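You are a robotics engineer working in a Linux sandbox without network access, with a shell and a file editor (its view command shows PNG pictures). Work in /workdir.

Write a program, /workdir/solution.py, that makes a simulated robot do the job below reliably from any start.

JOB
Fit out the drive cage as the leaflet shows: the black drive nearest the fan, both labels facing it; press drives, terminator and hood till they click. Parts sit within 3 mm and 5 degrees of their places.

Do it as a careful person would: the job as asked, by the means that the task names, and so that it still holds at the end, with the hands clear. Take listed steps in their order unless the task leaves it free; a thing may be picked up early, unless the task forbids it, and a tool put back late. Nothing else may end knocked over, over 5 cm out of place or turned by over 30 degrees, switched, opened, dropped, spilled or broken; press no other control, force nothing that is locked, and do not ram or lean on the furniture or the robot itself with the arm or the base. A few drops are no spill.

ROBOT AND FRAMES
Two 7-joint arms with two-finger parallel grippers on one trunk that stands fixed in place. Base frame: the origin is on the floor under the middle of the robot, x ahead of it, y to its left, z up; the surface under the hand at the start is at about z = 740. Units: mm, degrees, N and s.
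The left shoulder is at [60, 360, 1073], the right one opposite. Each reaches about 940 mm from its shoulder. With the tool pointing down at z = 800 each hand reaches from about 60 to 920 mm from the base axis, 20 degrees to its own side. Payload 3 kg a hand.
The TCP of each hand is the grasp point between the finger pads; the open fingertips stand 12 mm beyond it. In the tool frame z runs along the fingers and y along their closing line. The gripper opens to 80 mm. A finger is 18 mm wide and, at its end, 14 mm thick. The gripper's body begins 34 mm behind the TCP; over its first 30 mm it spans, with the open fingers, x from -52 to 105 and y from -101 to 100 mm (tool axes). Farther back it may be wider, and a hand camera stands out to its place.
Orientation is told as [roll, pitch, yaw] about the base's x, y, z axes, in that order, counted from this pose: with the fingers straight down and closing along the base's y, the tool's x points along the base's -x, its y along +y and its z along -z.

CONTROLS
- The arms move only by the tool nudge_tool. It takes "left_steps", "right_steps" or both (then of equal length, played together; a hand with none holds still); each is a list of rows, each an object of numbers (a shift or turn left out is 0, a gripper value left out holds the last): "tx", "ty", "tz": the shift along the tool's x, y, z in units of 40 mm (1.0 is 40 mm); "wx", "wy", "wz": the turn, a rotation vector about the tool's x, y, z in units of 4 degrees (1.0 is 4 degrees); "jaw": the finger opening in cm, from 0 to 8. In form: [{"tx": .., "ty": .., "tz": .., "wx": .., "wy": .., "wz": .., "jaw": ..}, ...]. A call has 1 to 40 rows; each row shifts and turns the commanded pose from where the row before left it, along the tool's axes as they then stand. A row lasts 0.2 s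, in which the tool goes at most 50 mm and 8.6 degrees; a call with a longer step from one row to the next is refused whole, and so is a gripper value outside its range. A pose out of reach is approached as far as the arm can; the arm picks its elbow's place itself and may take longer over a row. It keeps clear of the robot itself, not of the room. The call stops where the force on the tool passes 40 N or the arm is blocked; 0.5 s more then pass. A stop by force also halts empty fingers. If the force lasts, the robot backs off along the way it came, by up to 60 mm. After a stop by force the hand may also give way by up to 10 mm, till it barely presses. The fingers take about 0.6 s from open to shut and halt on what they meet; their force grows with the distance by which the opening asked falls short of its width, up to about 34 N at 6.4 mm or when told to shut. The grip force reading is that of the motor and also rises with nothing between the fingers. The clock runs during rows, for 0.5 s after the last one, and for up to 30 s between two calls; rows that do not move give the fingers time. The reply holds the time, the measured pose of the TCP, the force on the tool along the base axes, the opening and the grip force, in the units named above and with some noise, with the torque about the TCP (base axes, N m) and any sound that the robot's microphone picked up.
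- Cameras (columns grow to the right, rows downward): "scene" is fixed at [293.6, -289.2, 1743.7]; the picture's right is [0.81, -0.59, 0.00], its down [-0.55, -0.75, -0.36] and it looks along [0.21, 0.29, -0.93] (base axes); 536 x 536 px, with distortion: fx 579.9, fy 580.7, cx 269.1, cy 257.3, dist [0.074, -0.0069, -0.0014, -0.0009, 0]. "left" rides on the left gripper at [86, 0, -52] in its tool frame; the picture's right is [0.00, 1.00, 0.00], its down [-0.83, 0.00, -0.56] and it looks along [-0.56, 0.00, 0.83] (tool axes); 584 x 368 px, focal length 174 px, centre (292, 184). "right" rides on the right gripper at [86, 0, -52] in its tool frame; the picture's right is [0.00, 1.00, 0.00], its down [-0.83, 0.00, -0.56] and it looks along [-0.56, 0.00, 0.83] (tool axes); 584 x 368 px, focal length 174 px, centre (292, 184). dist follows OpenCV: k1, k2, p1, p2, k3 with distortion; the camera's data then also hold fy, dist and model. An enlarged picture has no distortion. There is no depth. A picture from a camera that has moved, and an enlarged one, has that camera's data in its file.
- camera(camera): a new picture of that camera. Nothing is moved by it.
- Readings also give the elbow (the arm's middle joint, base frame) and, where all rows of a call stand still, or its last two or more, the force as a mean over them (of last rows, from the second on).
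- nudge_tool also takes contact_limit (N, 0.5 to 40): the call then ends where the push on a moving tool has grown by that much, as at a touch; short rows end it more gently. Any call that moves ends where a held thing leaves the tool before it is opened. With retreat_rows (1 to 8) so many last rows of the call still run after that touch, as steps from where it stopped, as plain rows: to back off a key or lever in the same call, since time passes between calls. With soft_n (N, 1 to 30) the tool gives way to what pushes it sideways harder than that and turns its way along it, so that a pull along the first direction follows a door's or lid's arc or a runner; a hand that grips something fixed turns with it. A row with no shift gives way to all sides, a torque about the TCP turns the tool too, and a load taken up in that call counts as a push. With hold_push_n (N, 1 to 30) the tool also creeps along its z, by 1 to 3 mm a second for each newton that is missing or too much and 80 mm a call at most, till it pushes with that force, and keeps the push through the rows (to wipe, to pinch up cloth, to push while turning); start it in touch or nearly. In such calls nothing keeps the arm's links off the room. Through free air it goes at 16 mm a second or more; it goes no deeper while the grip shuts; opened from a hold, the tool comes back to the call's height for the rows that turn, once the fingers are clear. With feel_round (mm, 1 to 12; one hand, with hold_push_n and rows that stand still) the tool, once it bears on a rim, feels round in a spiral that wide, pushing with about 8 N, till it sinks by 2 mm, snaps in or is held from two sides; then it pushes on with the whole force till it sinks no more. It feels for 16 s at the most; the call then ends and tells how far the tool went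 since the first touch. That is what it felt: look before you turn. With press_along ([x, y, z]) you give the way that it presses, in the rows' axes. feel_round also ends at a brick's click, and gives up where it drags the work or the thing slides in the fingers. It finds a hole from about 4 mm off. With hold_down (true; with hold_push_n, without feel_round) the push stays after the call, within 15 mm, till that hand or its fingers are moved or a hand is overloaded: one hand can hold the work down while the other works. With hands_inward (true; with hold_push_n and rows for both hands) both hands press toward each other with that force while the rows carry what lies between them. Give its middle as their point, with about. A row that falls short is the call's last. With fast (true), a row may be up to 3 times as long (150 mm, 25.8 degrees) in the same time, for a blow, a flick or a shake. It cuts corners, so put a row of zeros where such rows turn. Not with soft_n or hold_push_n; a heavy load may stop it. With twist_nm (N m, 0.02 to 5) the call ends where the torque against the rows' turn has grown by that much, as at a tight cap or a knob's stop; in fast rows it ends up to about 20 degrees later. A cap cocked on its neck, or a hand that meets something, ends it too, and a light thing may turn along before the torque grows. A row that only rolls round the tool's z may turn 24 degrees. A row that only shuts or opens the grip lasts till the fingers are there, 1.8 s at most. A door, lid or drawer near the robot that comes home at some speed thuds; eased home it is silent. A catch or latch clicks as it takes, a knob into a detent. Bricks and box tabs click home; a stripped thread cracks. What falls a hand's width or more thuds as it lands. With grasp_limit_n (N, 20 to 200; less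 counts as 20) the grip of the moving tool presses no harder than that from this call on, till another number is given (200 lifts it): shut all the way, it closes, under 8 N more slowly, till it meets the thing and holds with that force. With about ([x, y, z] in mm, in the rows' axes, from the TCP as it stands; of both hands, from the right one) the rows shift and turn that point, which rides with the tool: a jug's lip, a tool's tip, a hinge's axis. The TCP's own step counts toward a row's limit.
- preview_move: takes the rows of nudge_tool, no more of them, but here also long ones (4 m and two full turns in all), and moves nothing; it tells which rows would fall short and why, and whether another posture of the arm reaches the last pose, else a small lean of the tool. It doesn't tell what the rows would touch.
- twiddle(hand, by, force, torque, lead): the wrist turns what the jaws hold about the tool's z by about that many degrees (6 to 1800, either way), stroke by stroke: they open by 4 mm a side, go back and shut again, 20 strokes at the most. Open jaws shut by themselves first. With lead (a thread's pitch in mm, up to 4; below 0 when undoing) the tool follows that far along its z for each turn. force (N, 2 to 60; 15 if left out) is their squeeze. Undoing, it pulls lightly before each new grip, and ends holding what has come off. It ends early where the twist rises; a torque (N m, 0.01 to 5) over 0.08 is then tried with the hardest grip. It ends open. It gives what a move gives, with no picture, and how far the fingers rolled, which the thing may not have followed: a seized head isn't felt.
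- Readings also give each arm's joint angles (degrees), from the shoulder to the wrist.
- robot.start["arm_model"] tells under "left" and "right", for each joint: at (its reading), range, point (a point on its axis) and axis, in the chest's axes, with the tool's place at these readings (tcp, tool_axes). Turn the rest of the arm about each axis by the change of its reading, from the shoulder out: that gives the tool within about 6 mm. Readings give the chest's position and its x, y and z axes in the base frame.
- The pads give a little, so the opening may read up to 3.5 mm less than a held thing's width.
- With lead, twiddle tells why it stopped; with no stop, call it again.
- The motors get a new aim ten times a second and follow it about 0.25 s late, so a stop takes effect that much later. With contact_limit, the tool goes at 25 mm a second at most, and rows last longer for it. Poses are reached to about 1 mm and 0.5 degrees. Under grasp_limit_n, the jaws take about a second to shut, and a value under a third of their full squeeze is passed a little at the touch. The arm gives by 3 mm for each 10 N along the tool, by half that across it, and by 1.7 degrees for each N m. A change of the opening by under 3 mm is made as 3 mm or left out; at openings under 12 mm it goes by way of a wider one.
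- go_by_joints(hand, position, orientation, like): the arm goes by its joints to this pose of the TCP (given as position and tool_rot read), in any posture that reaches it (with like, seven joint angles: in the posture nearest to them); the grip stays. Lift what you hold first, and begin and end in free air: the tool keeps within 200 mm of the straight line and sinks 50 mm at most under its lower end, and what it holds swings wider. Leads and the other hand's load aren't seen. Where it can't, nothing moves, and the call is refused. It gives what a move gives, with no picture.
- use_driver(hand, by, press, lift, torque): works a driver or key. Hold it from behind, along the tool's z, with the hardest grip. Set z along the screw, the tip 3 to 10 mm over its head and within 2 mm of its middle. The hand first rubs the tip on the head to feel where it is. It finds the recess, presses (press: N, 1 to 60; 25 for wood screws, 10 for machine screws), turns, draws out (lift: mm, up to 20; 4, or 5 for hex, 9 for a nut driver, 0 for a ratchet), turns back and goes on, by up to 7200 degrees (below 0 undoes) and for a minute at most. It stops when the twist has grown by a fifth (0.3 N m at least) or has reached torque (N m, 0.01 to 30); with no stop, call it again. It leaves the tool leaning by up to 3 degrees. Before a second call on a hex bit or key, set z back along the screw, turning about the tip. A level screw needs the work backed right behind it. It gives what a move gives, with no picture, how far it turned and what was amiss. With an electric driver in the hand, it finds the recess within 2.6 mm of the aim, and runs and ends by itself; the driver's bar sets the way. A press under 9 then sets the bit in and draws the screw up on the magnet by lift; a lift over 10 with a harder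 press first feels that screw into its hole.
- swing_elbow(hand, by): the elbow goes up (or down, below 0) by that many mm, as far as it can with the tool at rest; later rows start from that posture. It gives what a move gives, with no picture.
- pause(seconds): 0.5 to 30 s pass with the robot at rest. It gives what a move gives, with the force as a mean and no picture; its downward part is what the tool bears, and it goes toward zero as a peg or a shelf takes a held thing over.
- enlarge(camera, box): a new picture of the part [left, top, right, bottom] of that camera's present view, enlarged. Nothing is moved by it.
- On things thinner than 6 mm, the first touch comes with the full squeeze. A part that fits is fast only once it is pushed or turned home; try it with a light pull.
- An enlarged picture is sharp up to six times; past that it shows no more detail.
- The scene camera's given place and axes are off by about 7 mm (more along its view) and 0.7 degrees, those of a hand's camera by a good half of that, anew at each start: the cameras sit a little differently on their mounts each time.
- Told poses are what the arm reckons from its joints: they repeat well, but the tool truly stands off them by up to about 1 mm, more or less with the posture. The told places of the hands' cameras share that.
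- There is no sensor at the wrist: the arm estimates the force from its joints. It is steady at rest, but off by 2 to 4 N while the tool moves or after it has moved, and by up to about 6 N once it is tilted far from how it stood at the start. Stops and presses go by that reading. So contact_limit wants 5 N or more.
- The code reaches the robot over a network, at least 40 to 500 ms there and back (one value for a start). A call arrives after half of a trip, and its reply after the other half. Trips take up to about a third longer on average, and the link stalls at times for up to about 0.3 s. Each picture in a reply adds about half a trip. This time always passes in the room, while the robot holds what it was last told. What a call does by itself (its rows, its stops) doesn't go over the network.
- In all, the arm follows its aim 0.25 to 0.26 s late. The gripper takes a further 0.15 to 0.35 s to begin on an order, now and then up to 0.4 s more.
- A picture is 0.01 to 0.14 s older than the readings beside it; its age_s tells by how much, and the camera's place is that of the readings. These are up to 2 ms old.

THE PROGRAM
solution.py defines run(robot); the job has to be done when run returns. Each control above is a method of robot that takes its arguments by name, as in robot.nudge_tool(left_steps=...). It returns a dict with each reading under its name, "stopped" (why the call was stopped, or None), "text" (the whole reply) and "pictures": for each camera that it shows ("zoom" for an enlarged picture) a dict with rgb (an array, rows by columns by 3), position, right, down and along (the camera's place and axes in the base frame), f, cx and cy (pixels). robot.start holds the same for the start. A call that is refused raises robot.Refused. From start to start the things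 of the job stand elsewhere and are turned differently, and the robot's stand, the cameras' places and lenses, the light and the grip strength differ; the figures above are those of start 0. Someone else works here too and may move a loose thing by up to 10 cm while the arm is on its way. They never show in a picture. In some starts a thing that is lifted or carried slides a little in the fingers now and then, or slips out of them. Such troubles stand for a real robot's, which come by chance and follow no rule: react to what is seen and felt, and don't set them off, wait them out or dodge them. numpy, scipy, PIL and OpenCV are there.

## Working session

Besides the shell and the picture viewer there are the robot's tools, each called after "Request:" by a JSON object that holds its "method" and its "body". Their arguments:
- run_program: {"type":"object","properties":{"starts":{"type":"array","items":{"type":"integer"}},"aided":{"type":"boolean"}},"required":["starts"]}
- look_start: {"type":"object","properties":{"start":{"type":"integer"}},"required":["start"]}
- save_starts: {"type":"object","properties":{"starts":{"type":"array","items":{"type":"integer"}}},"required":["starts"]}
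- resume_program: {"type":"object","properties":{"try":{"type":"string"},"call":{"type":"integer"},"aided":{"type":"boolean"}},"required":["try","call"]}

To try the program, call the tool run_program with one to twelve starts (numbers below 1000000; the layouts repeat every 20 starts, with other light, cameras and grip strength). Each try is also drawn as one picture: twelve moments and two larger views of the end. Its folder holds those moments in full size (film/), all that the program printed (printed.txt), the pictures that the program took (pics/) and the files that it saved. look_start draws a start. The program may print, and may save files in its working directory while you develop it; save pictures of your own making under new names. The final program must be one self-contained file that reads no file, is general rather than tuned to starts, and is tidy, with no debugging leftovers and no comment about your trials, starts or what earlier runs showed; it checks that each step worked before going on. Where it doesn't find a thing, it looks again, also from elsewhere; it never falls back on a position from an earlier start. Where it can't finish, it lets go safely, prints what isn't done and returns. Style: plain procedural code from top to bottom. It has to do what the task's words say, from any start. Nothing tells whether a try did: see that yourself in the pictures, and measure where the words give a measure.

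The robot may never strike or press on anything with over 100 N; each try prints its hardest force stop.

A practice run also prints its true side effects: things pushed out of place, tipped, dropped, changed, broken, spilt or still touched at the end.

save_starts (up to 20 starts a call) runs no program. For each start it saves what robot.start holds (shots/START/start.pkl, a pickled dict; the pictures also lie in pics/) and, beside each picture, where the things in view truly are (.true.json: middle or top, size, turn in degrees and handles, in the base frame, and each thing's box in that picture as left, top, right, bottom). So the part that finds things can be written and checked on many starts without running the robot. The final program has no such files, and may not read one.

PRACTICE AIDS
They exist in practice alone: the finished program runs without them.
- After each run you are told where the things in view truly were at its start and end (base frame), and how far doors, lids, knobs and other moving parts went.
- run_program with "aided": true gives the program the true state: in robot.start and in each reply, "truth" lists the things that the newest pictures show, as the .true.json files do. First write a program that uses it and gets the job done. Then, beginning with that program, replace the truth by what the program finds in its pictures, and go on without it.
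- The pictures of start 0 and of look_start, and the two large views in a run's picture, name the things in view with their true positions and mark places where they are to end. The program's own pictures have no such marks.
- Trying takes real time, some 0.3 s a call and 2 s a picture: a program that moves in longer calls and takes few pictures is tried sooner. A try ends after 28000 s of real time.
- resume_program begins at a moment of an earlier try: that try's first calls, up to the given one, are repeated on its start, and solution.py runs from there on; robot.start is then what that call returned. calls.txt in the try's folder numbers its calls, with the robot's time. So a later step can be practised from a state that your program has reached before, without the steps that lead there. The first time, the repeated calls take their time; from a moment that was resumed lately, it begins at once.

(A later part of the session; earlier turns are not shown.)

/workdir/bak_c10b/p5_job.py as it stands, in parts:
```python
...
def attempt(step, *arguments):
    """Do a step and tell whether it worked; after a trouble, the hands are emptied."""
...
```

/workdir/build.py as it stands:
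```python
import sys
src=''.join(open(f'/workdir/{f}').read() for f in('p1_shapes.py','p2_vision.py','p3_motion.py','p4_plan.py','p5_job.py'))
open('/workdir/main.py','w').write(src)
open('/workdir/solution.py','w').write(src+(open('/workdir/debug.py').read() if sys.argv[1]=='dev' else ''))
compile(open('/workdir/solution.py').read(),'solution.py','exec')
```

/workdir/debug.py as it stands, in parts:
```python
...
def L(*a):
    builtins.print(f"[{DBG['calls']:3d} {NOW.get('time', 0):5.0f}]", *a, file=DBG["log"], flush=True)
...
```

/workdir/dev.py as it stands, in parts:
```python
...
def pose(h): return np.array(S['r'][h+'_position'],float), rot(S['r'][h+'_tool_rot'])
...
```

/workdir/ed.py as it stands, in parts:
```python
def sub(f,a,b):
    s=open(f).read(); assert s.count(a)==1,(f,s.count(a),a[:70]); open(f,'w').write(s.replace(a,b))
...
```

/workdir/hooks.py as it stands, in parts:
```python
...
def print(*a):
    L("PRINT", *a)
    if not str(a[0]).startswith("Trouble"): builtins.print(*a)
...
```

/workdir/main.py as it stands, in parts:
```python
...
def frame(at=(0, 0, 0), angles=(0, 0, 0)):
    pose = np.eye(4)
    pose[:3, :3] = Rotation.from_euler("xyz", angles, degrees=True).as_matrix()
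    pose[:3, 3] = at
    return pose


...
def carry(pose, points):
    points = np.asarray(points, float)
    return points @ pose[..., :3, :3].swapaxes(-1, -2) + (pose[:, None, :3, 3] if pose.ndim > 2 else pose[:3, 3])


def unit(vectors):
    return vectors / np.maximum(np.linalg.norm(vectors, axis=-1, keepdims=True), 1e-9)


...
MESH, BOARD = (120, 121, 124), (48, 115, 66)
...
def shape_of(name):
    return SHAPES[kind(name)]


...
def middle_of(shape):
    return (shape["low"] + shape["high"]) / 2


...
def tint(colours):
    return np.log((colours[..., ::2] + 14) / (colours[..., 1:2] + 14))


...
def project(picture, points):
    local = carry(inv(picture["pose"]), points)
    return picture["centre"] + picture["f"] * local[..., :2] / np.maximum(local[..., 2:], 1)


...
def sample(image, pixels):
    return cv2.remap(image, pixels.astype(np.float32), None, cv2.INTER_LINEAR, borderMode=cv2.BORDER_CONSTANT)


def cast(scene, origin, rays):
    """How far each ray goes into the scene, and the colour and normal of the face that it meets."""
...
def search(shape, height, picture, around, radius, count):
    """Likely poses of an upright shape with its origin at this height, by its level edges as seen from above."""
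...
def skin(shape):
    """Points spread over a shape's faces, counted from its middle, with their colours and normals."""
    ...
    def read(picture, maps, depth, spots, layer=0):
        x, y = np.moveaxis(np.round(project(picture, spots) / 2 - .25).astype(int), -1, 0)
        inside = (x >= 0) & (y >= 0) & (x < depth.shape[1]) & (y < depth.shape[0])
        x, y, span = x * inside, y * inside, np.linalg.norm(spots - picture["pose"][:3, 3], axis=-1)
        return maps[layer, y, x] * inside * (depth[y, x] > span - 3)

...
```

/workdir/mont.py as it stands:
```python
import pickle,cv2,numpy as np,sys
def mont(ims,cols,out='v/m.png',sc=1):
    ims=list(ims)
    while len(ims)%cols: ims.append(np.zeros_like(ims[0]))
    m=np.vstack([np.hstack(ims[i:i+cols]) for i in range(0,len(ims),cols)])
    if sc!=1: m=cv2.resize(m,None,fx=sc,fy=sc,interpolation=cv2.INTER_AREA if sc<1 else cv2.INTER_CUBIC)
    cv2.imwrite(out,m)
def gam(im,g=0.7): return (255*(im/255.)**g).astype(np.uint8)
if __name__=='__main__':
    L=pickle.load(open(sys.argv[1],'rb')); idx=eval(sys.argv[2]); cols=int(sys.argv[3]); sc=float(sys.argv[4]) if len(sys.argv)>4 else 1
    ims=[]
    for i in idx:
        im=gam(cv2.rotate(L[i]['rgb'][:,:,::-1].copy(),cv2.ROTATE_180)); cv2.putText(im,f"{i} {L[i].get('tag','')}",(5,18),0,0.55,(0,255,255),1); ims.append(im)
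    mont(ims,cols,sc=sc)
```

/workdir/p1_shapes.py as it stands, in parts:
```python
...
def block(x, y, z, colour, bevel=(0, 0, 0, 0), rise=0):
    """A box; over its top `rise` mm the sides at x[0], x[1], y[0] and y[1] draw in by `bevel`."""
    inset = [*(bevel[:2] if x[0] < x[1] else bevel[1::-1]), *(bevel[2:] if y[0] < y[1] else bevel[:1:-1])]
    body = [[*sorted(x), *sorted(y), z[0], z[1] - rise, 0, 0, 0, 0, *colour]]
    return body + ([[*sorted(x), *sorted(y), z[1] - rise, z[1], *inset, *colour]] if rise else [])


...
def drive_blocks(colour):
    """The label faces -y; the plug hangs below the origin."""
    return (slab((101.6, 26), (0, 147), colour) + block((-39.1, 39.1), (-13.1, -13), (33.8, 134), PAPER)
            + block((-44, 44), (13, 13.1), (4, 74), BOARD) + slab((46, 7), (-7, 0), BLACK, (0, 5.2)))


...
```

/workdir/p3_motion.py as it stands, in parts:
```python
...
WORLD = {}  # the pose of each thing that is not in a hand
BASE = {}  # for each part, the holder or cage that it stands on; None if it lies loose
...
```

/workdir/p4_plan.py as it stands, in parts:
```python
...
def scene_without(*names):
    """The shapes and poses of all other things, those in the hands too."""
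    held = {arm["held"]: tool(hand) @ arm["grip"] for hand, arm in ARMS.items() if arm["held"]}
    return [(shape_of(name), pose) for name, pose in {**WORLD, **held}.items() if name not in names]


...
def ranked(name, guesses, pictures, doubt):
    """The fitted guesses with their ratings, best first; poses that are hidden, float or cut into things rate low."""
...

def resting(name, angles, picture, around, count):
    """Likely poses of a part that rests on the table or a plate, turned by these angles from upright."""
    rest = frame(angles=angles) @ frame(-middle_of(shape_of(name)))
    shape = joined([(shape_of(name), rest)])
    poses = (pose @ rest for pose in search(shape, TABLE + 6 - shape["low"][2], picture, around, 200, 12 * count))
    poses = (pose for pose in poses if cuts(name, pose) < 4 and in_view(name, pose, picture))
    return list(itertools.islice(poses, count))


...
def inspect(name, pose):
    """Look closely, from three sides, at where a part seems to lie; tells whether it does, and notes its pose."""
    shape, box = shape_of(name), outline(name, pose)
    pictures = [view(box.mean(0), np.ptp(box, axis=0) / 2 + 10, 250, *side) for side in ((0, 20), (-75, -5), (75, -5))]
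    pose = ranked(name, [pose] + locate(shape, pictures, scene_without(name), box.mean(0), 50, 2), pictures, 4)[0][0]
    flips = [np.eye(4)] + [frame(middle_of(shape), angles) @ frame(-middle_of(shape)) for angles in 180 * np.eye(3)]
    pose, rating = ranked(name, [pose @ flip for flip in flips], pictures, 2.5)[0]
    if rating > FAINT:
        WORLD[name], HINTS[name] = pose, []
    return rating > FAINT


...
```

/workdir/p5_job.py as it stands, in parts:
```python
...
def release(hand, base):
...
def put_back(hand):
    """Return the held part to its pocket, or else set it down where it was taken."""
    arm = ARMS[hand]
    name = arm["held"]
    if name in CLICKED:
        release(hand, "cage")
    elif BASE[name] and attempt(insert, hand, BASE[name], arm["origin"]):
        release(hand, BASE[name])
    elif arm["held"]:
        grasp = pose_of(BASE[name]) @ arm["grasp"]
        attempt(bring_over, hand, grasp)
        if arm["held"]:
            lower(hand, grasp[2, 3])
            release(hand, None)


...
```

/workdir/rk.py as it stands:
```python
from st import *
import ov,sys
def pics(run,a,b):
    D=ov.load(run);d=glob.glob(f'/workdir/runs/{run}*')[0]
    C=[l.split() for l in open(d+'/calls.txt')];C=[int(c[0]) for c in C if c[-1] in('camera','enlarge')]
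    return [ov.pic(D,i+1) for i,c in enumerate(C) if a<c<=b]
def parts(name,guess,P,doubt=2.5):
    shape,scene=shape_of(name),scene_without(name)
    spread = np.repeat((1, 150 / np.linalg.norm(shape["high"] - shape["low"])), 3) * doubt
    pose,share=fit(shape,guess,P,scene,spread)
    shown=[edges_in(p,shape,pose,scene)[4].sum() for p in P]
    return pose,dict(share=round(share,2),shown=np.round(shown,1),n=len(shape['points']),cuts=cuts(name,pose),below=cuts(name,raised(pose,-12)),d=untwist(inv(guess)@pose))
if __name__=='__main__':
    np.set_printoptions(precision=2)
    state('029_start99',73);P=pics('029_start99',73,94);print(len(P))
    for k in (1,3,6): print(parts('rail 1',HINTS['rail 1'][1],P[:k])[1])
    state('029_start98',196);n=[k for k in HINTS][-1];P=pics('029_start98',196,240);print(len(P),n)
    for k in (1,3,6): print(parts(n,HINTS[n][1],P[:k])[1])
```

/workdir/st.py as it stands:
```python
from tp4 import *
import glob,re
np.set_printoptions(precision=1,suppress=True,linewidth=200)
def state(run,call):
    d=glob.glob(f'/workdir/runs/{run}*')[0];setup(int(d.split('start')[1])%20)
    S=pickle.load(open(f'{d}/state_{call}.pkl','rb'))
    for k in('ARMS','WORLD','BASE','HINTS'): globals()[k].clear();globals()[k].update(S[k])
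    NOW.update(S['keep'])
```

```bash
cd /workdir && cat > x_d.py <<'EOF'
from rk import *
import re
def discoloured(name, pose, pictures):
    shape=shape_of(name)
    points, colours, _ = skin(shape)
    points, wrong = carry(pose, points + middle_of(shape)), []
    for picture in pictures:
        rays = points - picture["pose"][:3, 3]
        depth = cast(scene_without(name) + picture["screen"] + [(shape, pose)], picture["pose"][:3, 3], unit(rays))[0]
        miss = np.linalg.norm(sample(picture["tint"], project(picture, points)[None])[0] - tint(colours), axis=1)
        wrong += list(miss[depth > np.linalg.norm(rays, axis=1) - 1] > .3)
    return np.mean(wrong or [0])
np.set_printoptions(precision=2)
for d in sorted(glob.glob('runs/044*')):
    run=d[5:];L=open(d+'/log.txt').read().split('\n')
    D=None
    for i,l in enumerate(L):
        m=re.match(r'\[ *(\d+) +\d+\]   seek -> err (\[.*?\]) tilt (\d+)/(\w+) at (\[.*?\]) zrow',l)
        if not m: continue
        c=int(m[1]); name=[re.search(r'\] seek (.*)',x)[1] for x in L[:i] if re.search(r'\] seek (.*)',x)][-1]
        if 'drive' not in name or not os.path.exists(f'{d}/state_{c}.pkl') if (os:=__import__('os')) else 0: continue
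        state(run,c);P=pics(run,0,c)[-3:];shape=shape_of(name);pose=WORLD[name]
        flips = [np.eye(4)] + [frame(middle_of(shape), angles) @ frame(-middle_of(shape)) for angles in 180 * np.eye(3)]
        out=[]
        for f in flips:
            p,r=ranked(name,[pose@f],P,2.5)[0];out.append(f"{r:.2f}/{discoloured(name,p,P):.2f}")
        print(run,c,name,m[2],m[3],m[4],out,flush=True)
EOF
OMP_NUM_THREADS=1 python3 x_d.py 2>&1 | tail -60
```

```text
044_start140 72 silver drive [-0.81  0.11  0.35] 0 0 ['0.82/0.00', '0.36/0.26', '0.41/0.00', '0.74/0.14']
044_start140 125 black drive [-0.78 -0.23 -1.33] 92 93 ['0.63/0.31', '0.45/0.46', '0.48/0.65', '0.47/0.43']
044_start140 163 black drive [-0.65 -0.04 -0.72] 89 90 ['0.62/0.22', '0.44/0.39', '0.46/0.58', '0.46/0.44']
044_start140 202 black drive [-0.29  0.42 -1.21] 89 90 ['0.62/0.18', '0.43/0.32', '0.46/0.63', '0.46/0.37']
044_start140 239 black drive [-0.67  0.05 -1.12] 89 90 ['0.62/0.19', '0.43/0.33', '0.45/0.66', '0.46/0.32']
044_start141 85 silver drive [-0.99  0.38 -0.09] 68 68 ['0.66/0.23', '0.45/0.43', '0.57/0.17', '0.65/0.22']
044_start141 778 black drive [-0.14  0.71 -0.12] 62 63 ['0.62/0.24', '0.42/0.28', '0.46/0.57', '0.46/0.23']
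044_start142 91 silver drive [3.28 5.99 0.89] 89 90 ['0.50/0.27', '0.47/0.13', '0.49/0.22', '0.40/0.53']
044_start142 104 silver drive [3.35 5.51 0.37] 90 90 ['0.52/0.34', '0.48/0.06', '0.51/0.29', '0.42/0.60']
044_start142 122 silver drive [3.36 5.45 0.32] 90 90 ['0.53/0.32', '0.49/0.04', '0.51/0.31', '0.42/0.59']
044_start142 136 silver drive [3.52 6.25 0.4 ] 89 90 ['0.53/0.42', '0.50/0.07', '0.51/0.37', '0.42/0.63']
044_start142 165 black drive [ 0.89 -0.32 -0.12] 0 0 ['0.83/0.00', '0.42/0.21', '0.50/0.00', '0.74/0.12']
044_start143 75 silver drive [0.02 0.06 0.46] 0 0 ['0.76/0.00', '0.24/0.27', '0.41/0.00', '0.66/0.29']
044_start143 131 black drive [ 0.02  0.14 -0.25] 0 0 ['0.77/0.00', '0.31/0.29', '0.40/0.00', '0.63/0.28']
044_start144 94 silver drive [ 8.22  2.82 -0.74] 89 90 ['0.59/0.23', '0.53/0.09', '0.54/0.33', '0.43/0.65']
044_start144 105 silver drive [ 7.53  2.52 -0.17] 90 90 ['0.56/0.23', '0.52/0.16', '0.53/0.42', '0.41/0.63']
044_start144 115 silver drive [7.17 2.21 0.07] 90 90 ['0.55/0.22', '0.48/0.21', '0.51/0.32', '0.41/0.53']
044_start144 126 silver drive [ 8.37  3.   -1.01] 89 90 ['0.56/0.47', '0.53/0.12', '0.52/0.21', '0.41/0.61']
044_start144 144 black drive [0.55 0.36 0.46] 5 5 ['0.75/0.00', '0.52/0.21', '0.62/0.00', '0.62/0.18']
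044_start145 86 silver drive [-0.46 -0.88  0.38] 0 0 ['0.74/0.00', '0.21/0.32', '0.36/0.00', '0.66/0.27']
044_start145 153 black drive [-0.88 -1.03  0.57] 13 13 ['0.74/0.00', '0.51/0.31', '0.57/0.00', '0.62/0.27']
044_start146 82 silver drive [ 2.71 -4.33 -2.23] 78 102 ['0.53/0.28', '0.50/0.09', '0.51/0.31', '0.44/0.54']
044_start146 176 black drive [-0.47  1.17  0.06] 0 0 ['0.66/0.00', '0.48/0.18', '0.58/0.00', '0.52/0.25']
044_start147 172 black drive [ 0.68 -0.78 -1.05] 88 88 ['0.67/0.11', '0.61/0.13', '0.63/0.09', '0.60/0.13']
044_start147 193 black drive [ 1.72 -0.63 -1.22] 90 90 ['0.50/0.00', '0.43/0.35', '0.46/0.00', '0.41/0.28']
044_start148 92 silver drive [ 0.3  -1.29  0.37] 4 4 ['0.72/0.01', '0.39/0.20', '0.48/0.15', '0.57/0.23']
044_start148 146 black drive [-0.19 -1.3  -0.06] 0 0 ['0.74/0.00', '0.33/0.35', '0.45/0.00', '0.62/0.18']
044_start149 92 silver drive [-40.65  11.65  -0.25] 90 90 ['0.49/0.00', '0.28/0.20', '0.41/0.00', '0.34/0.30']
044_start149 120 silver drive [-1.11 -0.66 -1.07] 59 60 ['0.45/0.10', '0.31/0.38', '0.23/0.59', '0.42/0.29']
044_start149 199 black drive [-1.6   0.62 -0.36] 3 3 ['0.76/0.00', '0.37/0.32', '0.45/0.00', '0.69/0.16']
044_start150 192 black drive [ 0.41  1.15 -1.57] 79 79 ['0.55/0.09', '0.36/0.46', '0.40/0.69', '0.37/0.38']
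044_start150 221 black drive [ 0.66  0.13 -1.28] 87 87 ['0.57/0.16', '0.35/0.30', '0.39/0.65', '0.38/0.36']
044_start150 240 black drive [ 0.66  0.55 -1.34] 87 88 ['0.55/0.09', '0.34/0.44', '0.36/0.62', '0.36/0.31']
044_start150 248 black drive [ 0.26  0.62 -1.66] 88 88 ['0.54/0.06', '0.33/0.37', '0.36/0.70', '0.36/0.42']
044_start151 88 silver drive [ 4.29 -5.04 -0.7 ] 89 90 ['0.55/0.32', '0.54/0.10', '0.55/0.34', '0.46/0.54']
044_start151 112 silver drive [ 0.61  0.4  -0.83] 90 90 ['0.50/0.35', '0.39/0.47', '0.49/0.25', '0.48/0.06']
044_start151 141 silver drive [ 0.82  0.81 -0.55] 90 90 ['0.56/0.29', '0.45/0.54', '0.56/0.29', '0.53/0.09']
044_start151 168 silver drive [ 0.94  0.67 -0.49] 90 90 ['0.55/0.36', '0.45/0.62', '0.55/0.34', '0.53/0.07']
044_start151 201 black drive [ 0.64  0.41 -1.41] 54 55 ['0.49/0.08', '0.29/0.26', '0.35/0.70', '0.27/0.42']
```

```bash
cd /workdir && cat > x_e.py <<'EOF'
from rk import *
from mont import mont
ims=[]
for run,c,name in (('044_start141',85,'silver drive'),('044_start140',125,'black drive')):
    state(run,c);P=pics(run,0,c)[-3:]
    for p in P:
        im=cv2.resize(np.clip(p['rgb'],0,255).astype(np.uint8)[:,:,::-1].copy(),None,fx=1,fy=1)
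        for y,col in ((13,(0,0,255)),(-13,(255,0,0))):
            q=project(p,carry(WORLD[name],[(-44,y,4),(44,y,4),(44,y,74),(-44,y,74)]))
            cv2.polylines(im,[q.round().astype(np.int32)],True,col,1)
        ims.append(im)
mont(ims,3)
EOF
OMP_NUM_THREADS=1 python3 x_e.py
```

```text
(no output)
```

View /workdir/v/m.png

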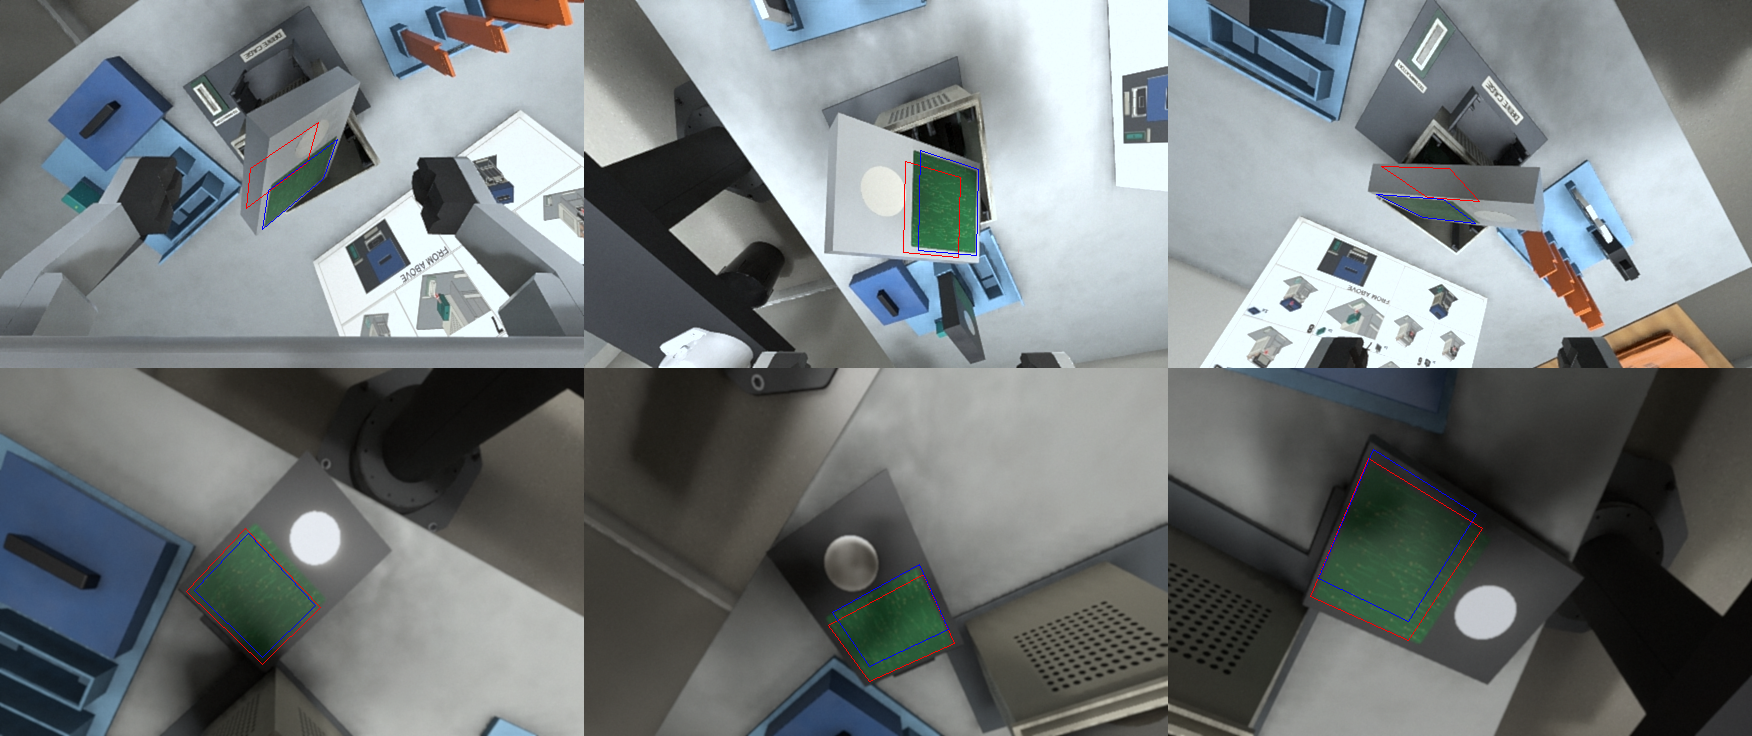

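```bash
cd /workdir && cat > x_e.py <<'EOF'
from rk import *
from mont import mont
ims=[]
for run,c,name in (('044_start140',125,'black drive'),('044_start140',163,'black drive'),('044_start150',192,'black drive')):
    state(run,c);P=pics(run,0,c)[-3:]
    for p in P:
        g=np.stack(np.meshgrid(np.arange(-60,60,.5),np.arange(-10,157,.5)),2)
        pts=np.dstack([g[...,0],np.full(g.shape[:2],13.),g[...,1]])
        im=sample(p['rgb'],project(p,carry(WORLD[name],pts.reshape(-1,3))).reshape(*g.shape[:2],2))
        t=tint(im.astype(float));m=(t.sum(2)<-.5)
        xs=g[0,:,0][m[60:140].mean(0)>.5];zs=g[:,0,1][m[:,60:180].mean(1)>.5]
        print(xs[[0,-1]] if len(xs) else 0,zs[[0,-1]] if len(zs) else 0,np.median(im[60:140,60:180],(0,1)),np.median(t[60:140,60:180],(0,1)))
        ims.append(np.clip(im,0,255).astype(np.uint8)[:,:,::-1].copy())
print(tint(np.array(BOARD)))
mont(ims,9)
EOF
OMP_NUM_THREADS=1 python3 x_e.py
```

```text
[-41.  41.] [ 6.5 80. ] [55. 80. 59.] [-0.3 -0.3]
[-42.   42.5] [ 4.  81.5] [37. 78. 47.] [-0.6 -0.4]
[-42.5  41. ] [ 6.5 81.5] [54. 89. 62.] [-0.4 -0.3]
[-41.5  42. ] [ 6.  81.5] [39. 68. 46.] [-0.4 -0.3]
[-42.   43.5] [ 3.5 82. ] [33. 78. 45.] [-0.7 -0.4]
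[-42.   41.5] [ 7.  80.5] [61. 94. 69.] [-0.4 -0.3]
[-41.   43.5] [ 4.5 81. ] [29. 66. 38.] [-0.6 -0.4]
[-42.   43.5] [ 3.5 82. ] [20. 57. 30.] [-0.7 -0.5]
[-43.   41.5] [ 5. 81.] [36. 75. 45.] [-0.6 -0.4]
[-0.7 -0.5]
```

```bash
cd /workdir && cat ed.py && python3 - <<'EOF'
from ed import *
import inspect
print(inspect.signature(sub))
EOF
```

```text
def sub(f,a,b):
    s=open(f).read(); assert s.count(a)==1,(f,s.count(a),a[:70]); open(f,'w').write(s.replace(a,b))
def setdef(f,name,text):
    import re
    s=open(f).read(); m=re.search(r'^def '+name+r'\(.*?(?=\n\n\n|\n\n[^\s]|\Z)',s,re.S|re.M); assert m,name
    open(f,'w').write(s[:m.start()]+text.strip('\n')+s[m.end():]+('\n' if m.end()==len(s) else ''))
(f, a, b)
```

```bash
cd /workdir && python3 - <<'EOF'
from ed import *
sub('p1_shapes.py','block((-44, 44), (13, 13.1), (4, 74), BOARD)','block((-42.5, 42.5), (13, 13.1), (5, 81), BOARD)')
sub('p4_plan.py','''def resting(name,''','''def discoloured(name, pose, pictures):
    """The share of a part's faces in view that show another tint than their own."""
    shape, wrong = shape_of(name), []
    points, colours, _ = skin(shape)
    points, wanted = carry(pose, points + middle_of(shape)), tint(colours)
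    for picture in pictures:
        eye = picture["pose"][:3, 3]
        depth = cast(scene_without(name) + picture["screen"] + [(shape, pose)], eye, unit(points - eye))[0]
        miss = np.linalg.norm(sample(picture["tint"], project(picture, points)[None])[0] - wanted, axis=1)
        shown = depth > np.linalg.norm(points - eye, axis=1) - 1
        wrong += list((miss > .3 + .3 * np.linalg.norm(wanted, axis=1))[shown])
    return np.mean(wrong or [0])


def resting(name,''')
sub('p4_plan.py','''    pose, rating = ranked(name, [pose @ flip for flip in flips], pictures, 2.5)[0]
''','''    pose, rating = max(ranked(name, [pose @ flip for flip in flips], pictures, 2.5),
                       key=lambda result: result[1] - discoloured(name, result[0], pictures) / 2)
''')
sub('p5_job.py','''    elif BASE[name] and attempt(insert, hand, BASE[name], arm["origin"]):
        release(hand, BASE[name])
''','''    elif BASE[name] and attempt(insert, hand, BASE[name], arm["origin"]):
        release(hand, None)
''')
EOF
python3 build.py dev && python3 - <<'EOF'
import re
s=open('/workdir/x_d.py').read()
s=re.sub(r'def discoloured.*?(?=np.set_print)','',s,flags=re.S)
open('/workdir/x_d.py','w').write(s)
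EOF
OMP_NUM_THREADS=1 python3 x_d.py 2>&1 | tail -60
```

```text
044_start140 72 silver drive [-0.81  0.11  0.35] 0 0 ['0.82/0.00', '0.36/0.25', '0.41/0.00', '0.74/0.13']
044_start140 125 black drive [-0.78 -0.23 -1.33] 92 93 ['0.74/0.02', '0.45/0.45', '0.49/0.61', '0.47/0.43']
044_start140 163 black drive [-0.65 -0.04 -0.72] 89 90 ['0.72/0.01', '0.44/0.39', '0.48/0.51', '0.46/0.44']
044_start140 202 black drive [-0.29  0.42 -1.21] 89 90 ['0.72/0.01', '0.43/0.32', '0.47/0.56', '0.46/0.37']
044_start140 239 black drive [-0.67  0.05 -1.12] 89 90 ['0.72/0.01', '0.43/0.33', '0.46/0.59', '0.46/0.32']
044_start141 85 silver drive [-0.99  0.38 -0.09] 68 68 ['0.66/0.22', '0.46/0.36', '0.57/0.14', '0.77/0.08']
044_start141 778 black drive [-0.14  0.71 -0.12] 62 63 ['0.65/0.04', '0.42/0.27', '0.46/0.53', '0.46/0.23']
044_start142 91 silver drive [3.28 5.99 0.89] 89 90 ['0.50/0.27', '0.68/0.03', '0.49/0.22', '0.42/0.48']
044_start142 104 silver drive [3.35 5.51 0.37] 90 90 ['0.52/0.34', '0.70/0.03', '0.51/0.29', '0.43/0.57']
044_start142 122 silver drive [3.36 5.45 0.32] 90 90 ['0.53/0.32', '0.71/0.00', '0.51/0.31', '0.44/0.53']
044_start142 136 silver drive [3.52 6.25 0.4 ] 89 90 ['0.53/0.42', '0.71/0.00', '0.51/0.37', '0.44/0.59']
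044_start142 165 black drive [ 0.89 -0.32 -0.12] 0 0 ['0.83/0.00', '0.42/0.20', '0.50/0.00', '0.73/0.14']
044_start143 75 silver drive [0.02 0.06 0.46] 0 0 ['0.76/0.00', '0.25/0.29', '0.41/0.00', '0.67/0.33']
044_start143 131 black drive [ 0.02  0.14 -0.25] 0 0 ['0.77/0.00', '0.31/0.33', '0.40/0.00', '0.63/0.35']
044_start144 94 silver drive [ 8.22  2.82 -0.74] 89 90 ['0.59/0.23', '0.76/0.00', '0.54/0.33', '0.45/0.59']
044_start144 105 silver drive [ 7.53  2.52 -0.17] 90 90 ['0.56/0.23', '0.73/0.00', '0.53/0.42', '0.43/0.56']
044_start144 115 silver drive [7.17 2.21 0.07] 90 90 ['0.55/0.22', '0.71/0.02', '0.51/0.32', '0.43/0.51']
044_start144 126 silver drive [ 8.37  3.   -1.01] 89 90 ['0.56/0.47', '0.74/0.01', '0.52/0.21', '0.43/0.54']
044_start144 144 black drive [0.55 0.36 0.46] 5 5 ['0.75/0.00', '0.57/0.21', '0.62/0.00', '0.61/0.21']
044_start145 86 silver drive [-0.46 -0.88  0.38] 0 0 ['0.74/0.00', '0.23/0.40', '0.36/0.00', '0.67/0.32']
044_start145 153 black drive [-0.88 -1.03  0.57] 13 13 ['0.74/0.00', '0.51/0.34', '0.57/0.00', '0.63/0.31']
044_start146 82 silver drive [ 2.71 -4.33 -2.23] 78 102 ['0.53/0.28', '0.69/0.02', '0.51/0.31', '0.46/0.45']
044_start146 176 black drive [-0.47  1.17  0.06] 0 0 ['0.66/0.00', '0.48/0.18', '0.58/0.00', '0.54/0.28']
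044_start147 172 black drive [ 0.68 -0.78 -1.05] 88 88 ['0.67/0.12', '0.62/0.13', '0.63/0.09', '0.62/0.14']
044_start147 193 black drive [ 1.72 -0.63 -1.22] 90 90 ['0.50/0.00', '0.39/0.38', '0.46/0.00', '0.40/0.33']
044_start148 92 silver drive [ 0.3  -1.29  0.37] 4 4 ['0.71/0.01', '0.39/0.28', '0.49/0.15', '0.56/0.26']
044_start148 146 black drive [-0.19 -1.3  -0.06] 0 0 ['0.74/0.00', '0.34/0.36', '0.45/0.00', '0.61/0.22']
044_start149 92 silver drive [-40.65  11.65  -0.25] 90 90 ['0.49/0.00', '0.30/0.23', '0.41/0.00', '0.33/0.33']
044_start149 120 silver drive [-1.11 -0.66 -1.07] 59 60 ['0.63/0.00', '0.31/0.38', '0.25/0.49', '0.35/0.29']
044_start149 199 black drive [-1.6   0.62 -0.36] 3 3 ['0.76/0.00', '0.37/0.35', '0.45/0.00', '0.69/0.19']
044_start150 192 black drive [ 0.41  1.15 -1.57] 79 79 ['0.64/0.05', '0.36/0.46', '0.41/0.61', '0.37/0.38']
044_start150 221 black drive [ 0.66  0.13 -1.28] 87 87 ['0.68/0.03', '0.35/0.30', '0.40/0.58', '0.38/0.36']
044_start150 240 black drive [ 0.66  0.55 -1.34] 87 88 ['0.66/0.01', '0.34/0.44', '0.38/0.57', '0.36/0.31']
044_start150 248 black drive [ 0.26  0.62 -1.66] 88 88 ['0.66/0.00', '0.33/0.37', '0.37/0.66', '0.36/0.42']
044_start151 88 silver drive [ 4.29 -5.04 -0.7 ] 89 90 ['0.55/0.32', '0.74/0.03', '0.55/0.34', '0.47/0.48']
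044_start151 112 silver drive [ 0.61  0.4  -0.83] 90 90 ['0.50/0.35', '0.41/0.43', '0.49/0.25', '0.68/0.00']
044_start151 141 silver drive [ 0.82  0.81 -0.55] 90 90 ['0.56/0.29', '0.47/0.46', '0.56/0.29', '0.75/0.00']
044_start151 168 silver drive [ 0.94  0.67 -0.49] 90 90 ['0.55/0.36', '0.46/0.58', '0.55/0.34', '0.76/0.02']
044_start151 201 black drive [ 0.64  0.41 -1.41] 54 55 ['0.62/0.02', '0.29/0.26', '0.36/0.64', '0.27/0.42']
```

```bash
cd /workdir && python3 - <<'EOF'
from ed import *
import re
s=open('p4_plan.py').read()
s=re.sub(r'def discoloured.*?(?=def resting)','',s,flags=re.S)
open('p4_plan.py','w').write(s)
sub('p4_plan.py','''    pose, rating = max(ranked(name, [pose @ flip for flip in flips], pictures, 2.5),
                       key=lambda result: result[1] - discoloured(name, result[0], pictures) / 2)
''','''    pose, rating = ranked(name, [pose @ flip for flip in flips], pictures, 2.5)[0]
''')
sub('p5_job.py','''    elif BASE[name] and attempt(insert, hand, BASE[name], arm["origin"]):
        release(hand, None)
''','''    elif BASE[name] and attempt(insert, hand, BASE[name], arm["origin"]):
        release(hand, None)  # as a loose part, it gets a close look before the next try
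''')
EOF
rm -f ONLY DROPS; python3 build.py dev; cat lg.py | head -40; grep -h "slipped" runs/03[0-8]*/log.txt | grep PRINT | sed 's/.*Trouble: //' | sort | uniq -c
```

```text
"""lg.py run: compact digest of logs"""
import sys,glob,re
for d in sorted(glob.glob(f'/workdir/runs/{sys.argv[1]}*')):
    L=open(d+'/log.txt').read().splitlines();print('##',d.split('/')[-1],L[-1][:60])
    out=[];cur=''
    for l in L:
        m=re.match(r'\[\s*(\d+)\s+(\d+)\]\s+(.*)',l)
        if not m:
            if 'Error' in l: out.append(l)
            continue
        n,t,x=m.groups()
        if '=====' in x: out.append(cur);cur=f"[{n}] {x.split('= ')[-1]}:"
        elif x.startswith('fit#'):
            k=re.match(r'fit#(\d+) (\S+) (.*) pic\d+ f=\d+ share=(\S+)',x)
            if float(k[4])<float(sys.argv[2] if len(sys.argv)>2 else .53): cur+=f" #{k[1]}:{k[2][:4]}:{k[3]}={k[4]}"
        elif x.startswith('pick ->'): cur+=' '+x[10].upper()
        elif x.startswith('sink'): cur+=' sink'+x[7:]
        elif x.startswith('lower ->'): cur+=' low'+re.findall(r'-?\d+\.\d*',x)[0]
        elif x.startswith('bear'): cur+='p'
        elif x.startswith('press'): cur+=' z'+re.findall(r'-?\d+\.\d*',x)[2]
        elif x.startswith('seated'): cur+=' ok' if 'True' in x else ' NOTSEEN'
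        elif x.startswith('next_leg -> no way'): cur+=' NOWAY'
        elif x.startswith('drag ->'): cur+=' dragged'
        elif x.startswith('GIVEUP'): cur+=' GIVEUP'
        elif x.startswith('next_leg'):
            k=re.match(r"next_leg -> \('', '(.)\w+', 'cost', (\S+), 'w', (\d+), 'skew', array\((.*?)\), 'lean', (.*?\]), 'to', (.*?),",x)
            if k[6]!="'cage'" or float(k[2])>6: cur+=f" {{c{k[2]} w{k[3]} sk{re.sub(r'[.][0-9]*| ','',k[4])} {k[5].replace(' ','')} {k[6]}}}"
        elif x.startswith('seek ->'): cur+=' found:'+re.sub(r' +',' ',x[8:])
        elif x.startswith('DROP at'): cur+=' DROP'
        elif x.startswith(('seek','discover','put_back')) and '->' not in x: cur+=f' <{x}@{n}>'
        elif x.startswith('calibrate ->'): cur+=' cal'
        elif x.startswith(('TROUBLE in install','TROUBLE in survey','TROUBLE in put_back','REFUSED')): cur+=f' !{n}[{x[18:110]}]'
        elif '!!' in x: cur+=f" !!{n}[{x[x.index('!!')+2:][:110]}]"
        if "'heard'" in x: cur+=' *'+x[x.index("'heard'")+10:].split("'")[0]
    print('\n'.join(out+[cur]))
      6 the black drive slipped out of the fingers.
      7 the hood slipped out of the fingers.
     14 the rail 1 slipped out of the fingers.
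     13 the rail 2 slipped out of the fingers.
     17 the rail 3 slipped out of the fingers.
     15 the rail 4 slipped out of the fingers.
      6 the silver drive slipped out of the fingers.
      1 the terminator slipped out of the fingers.
```

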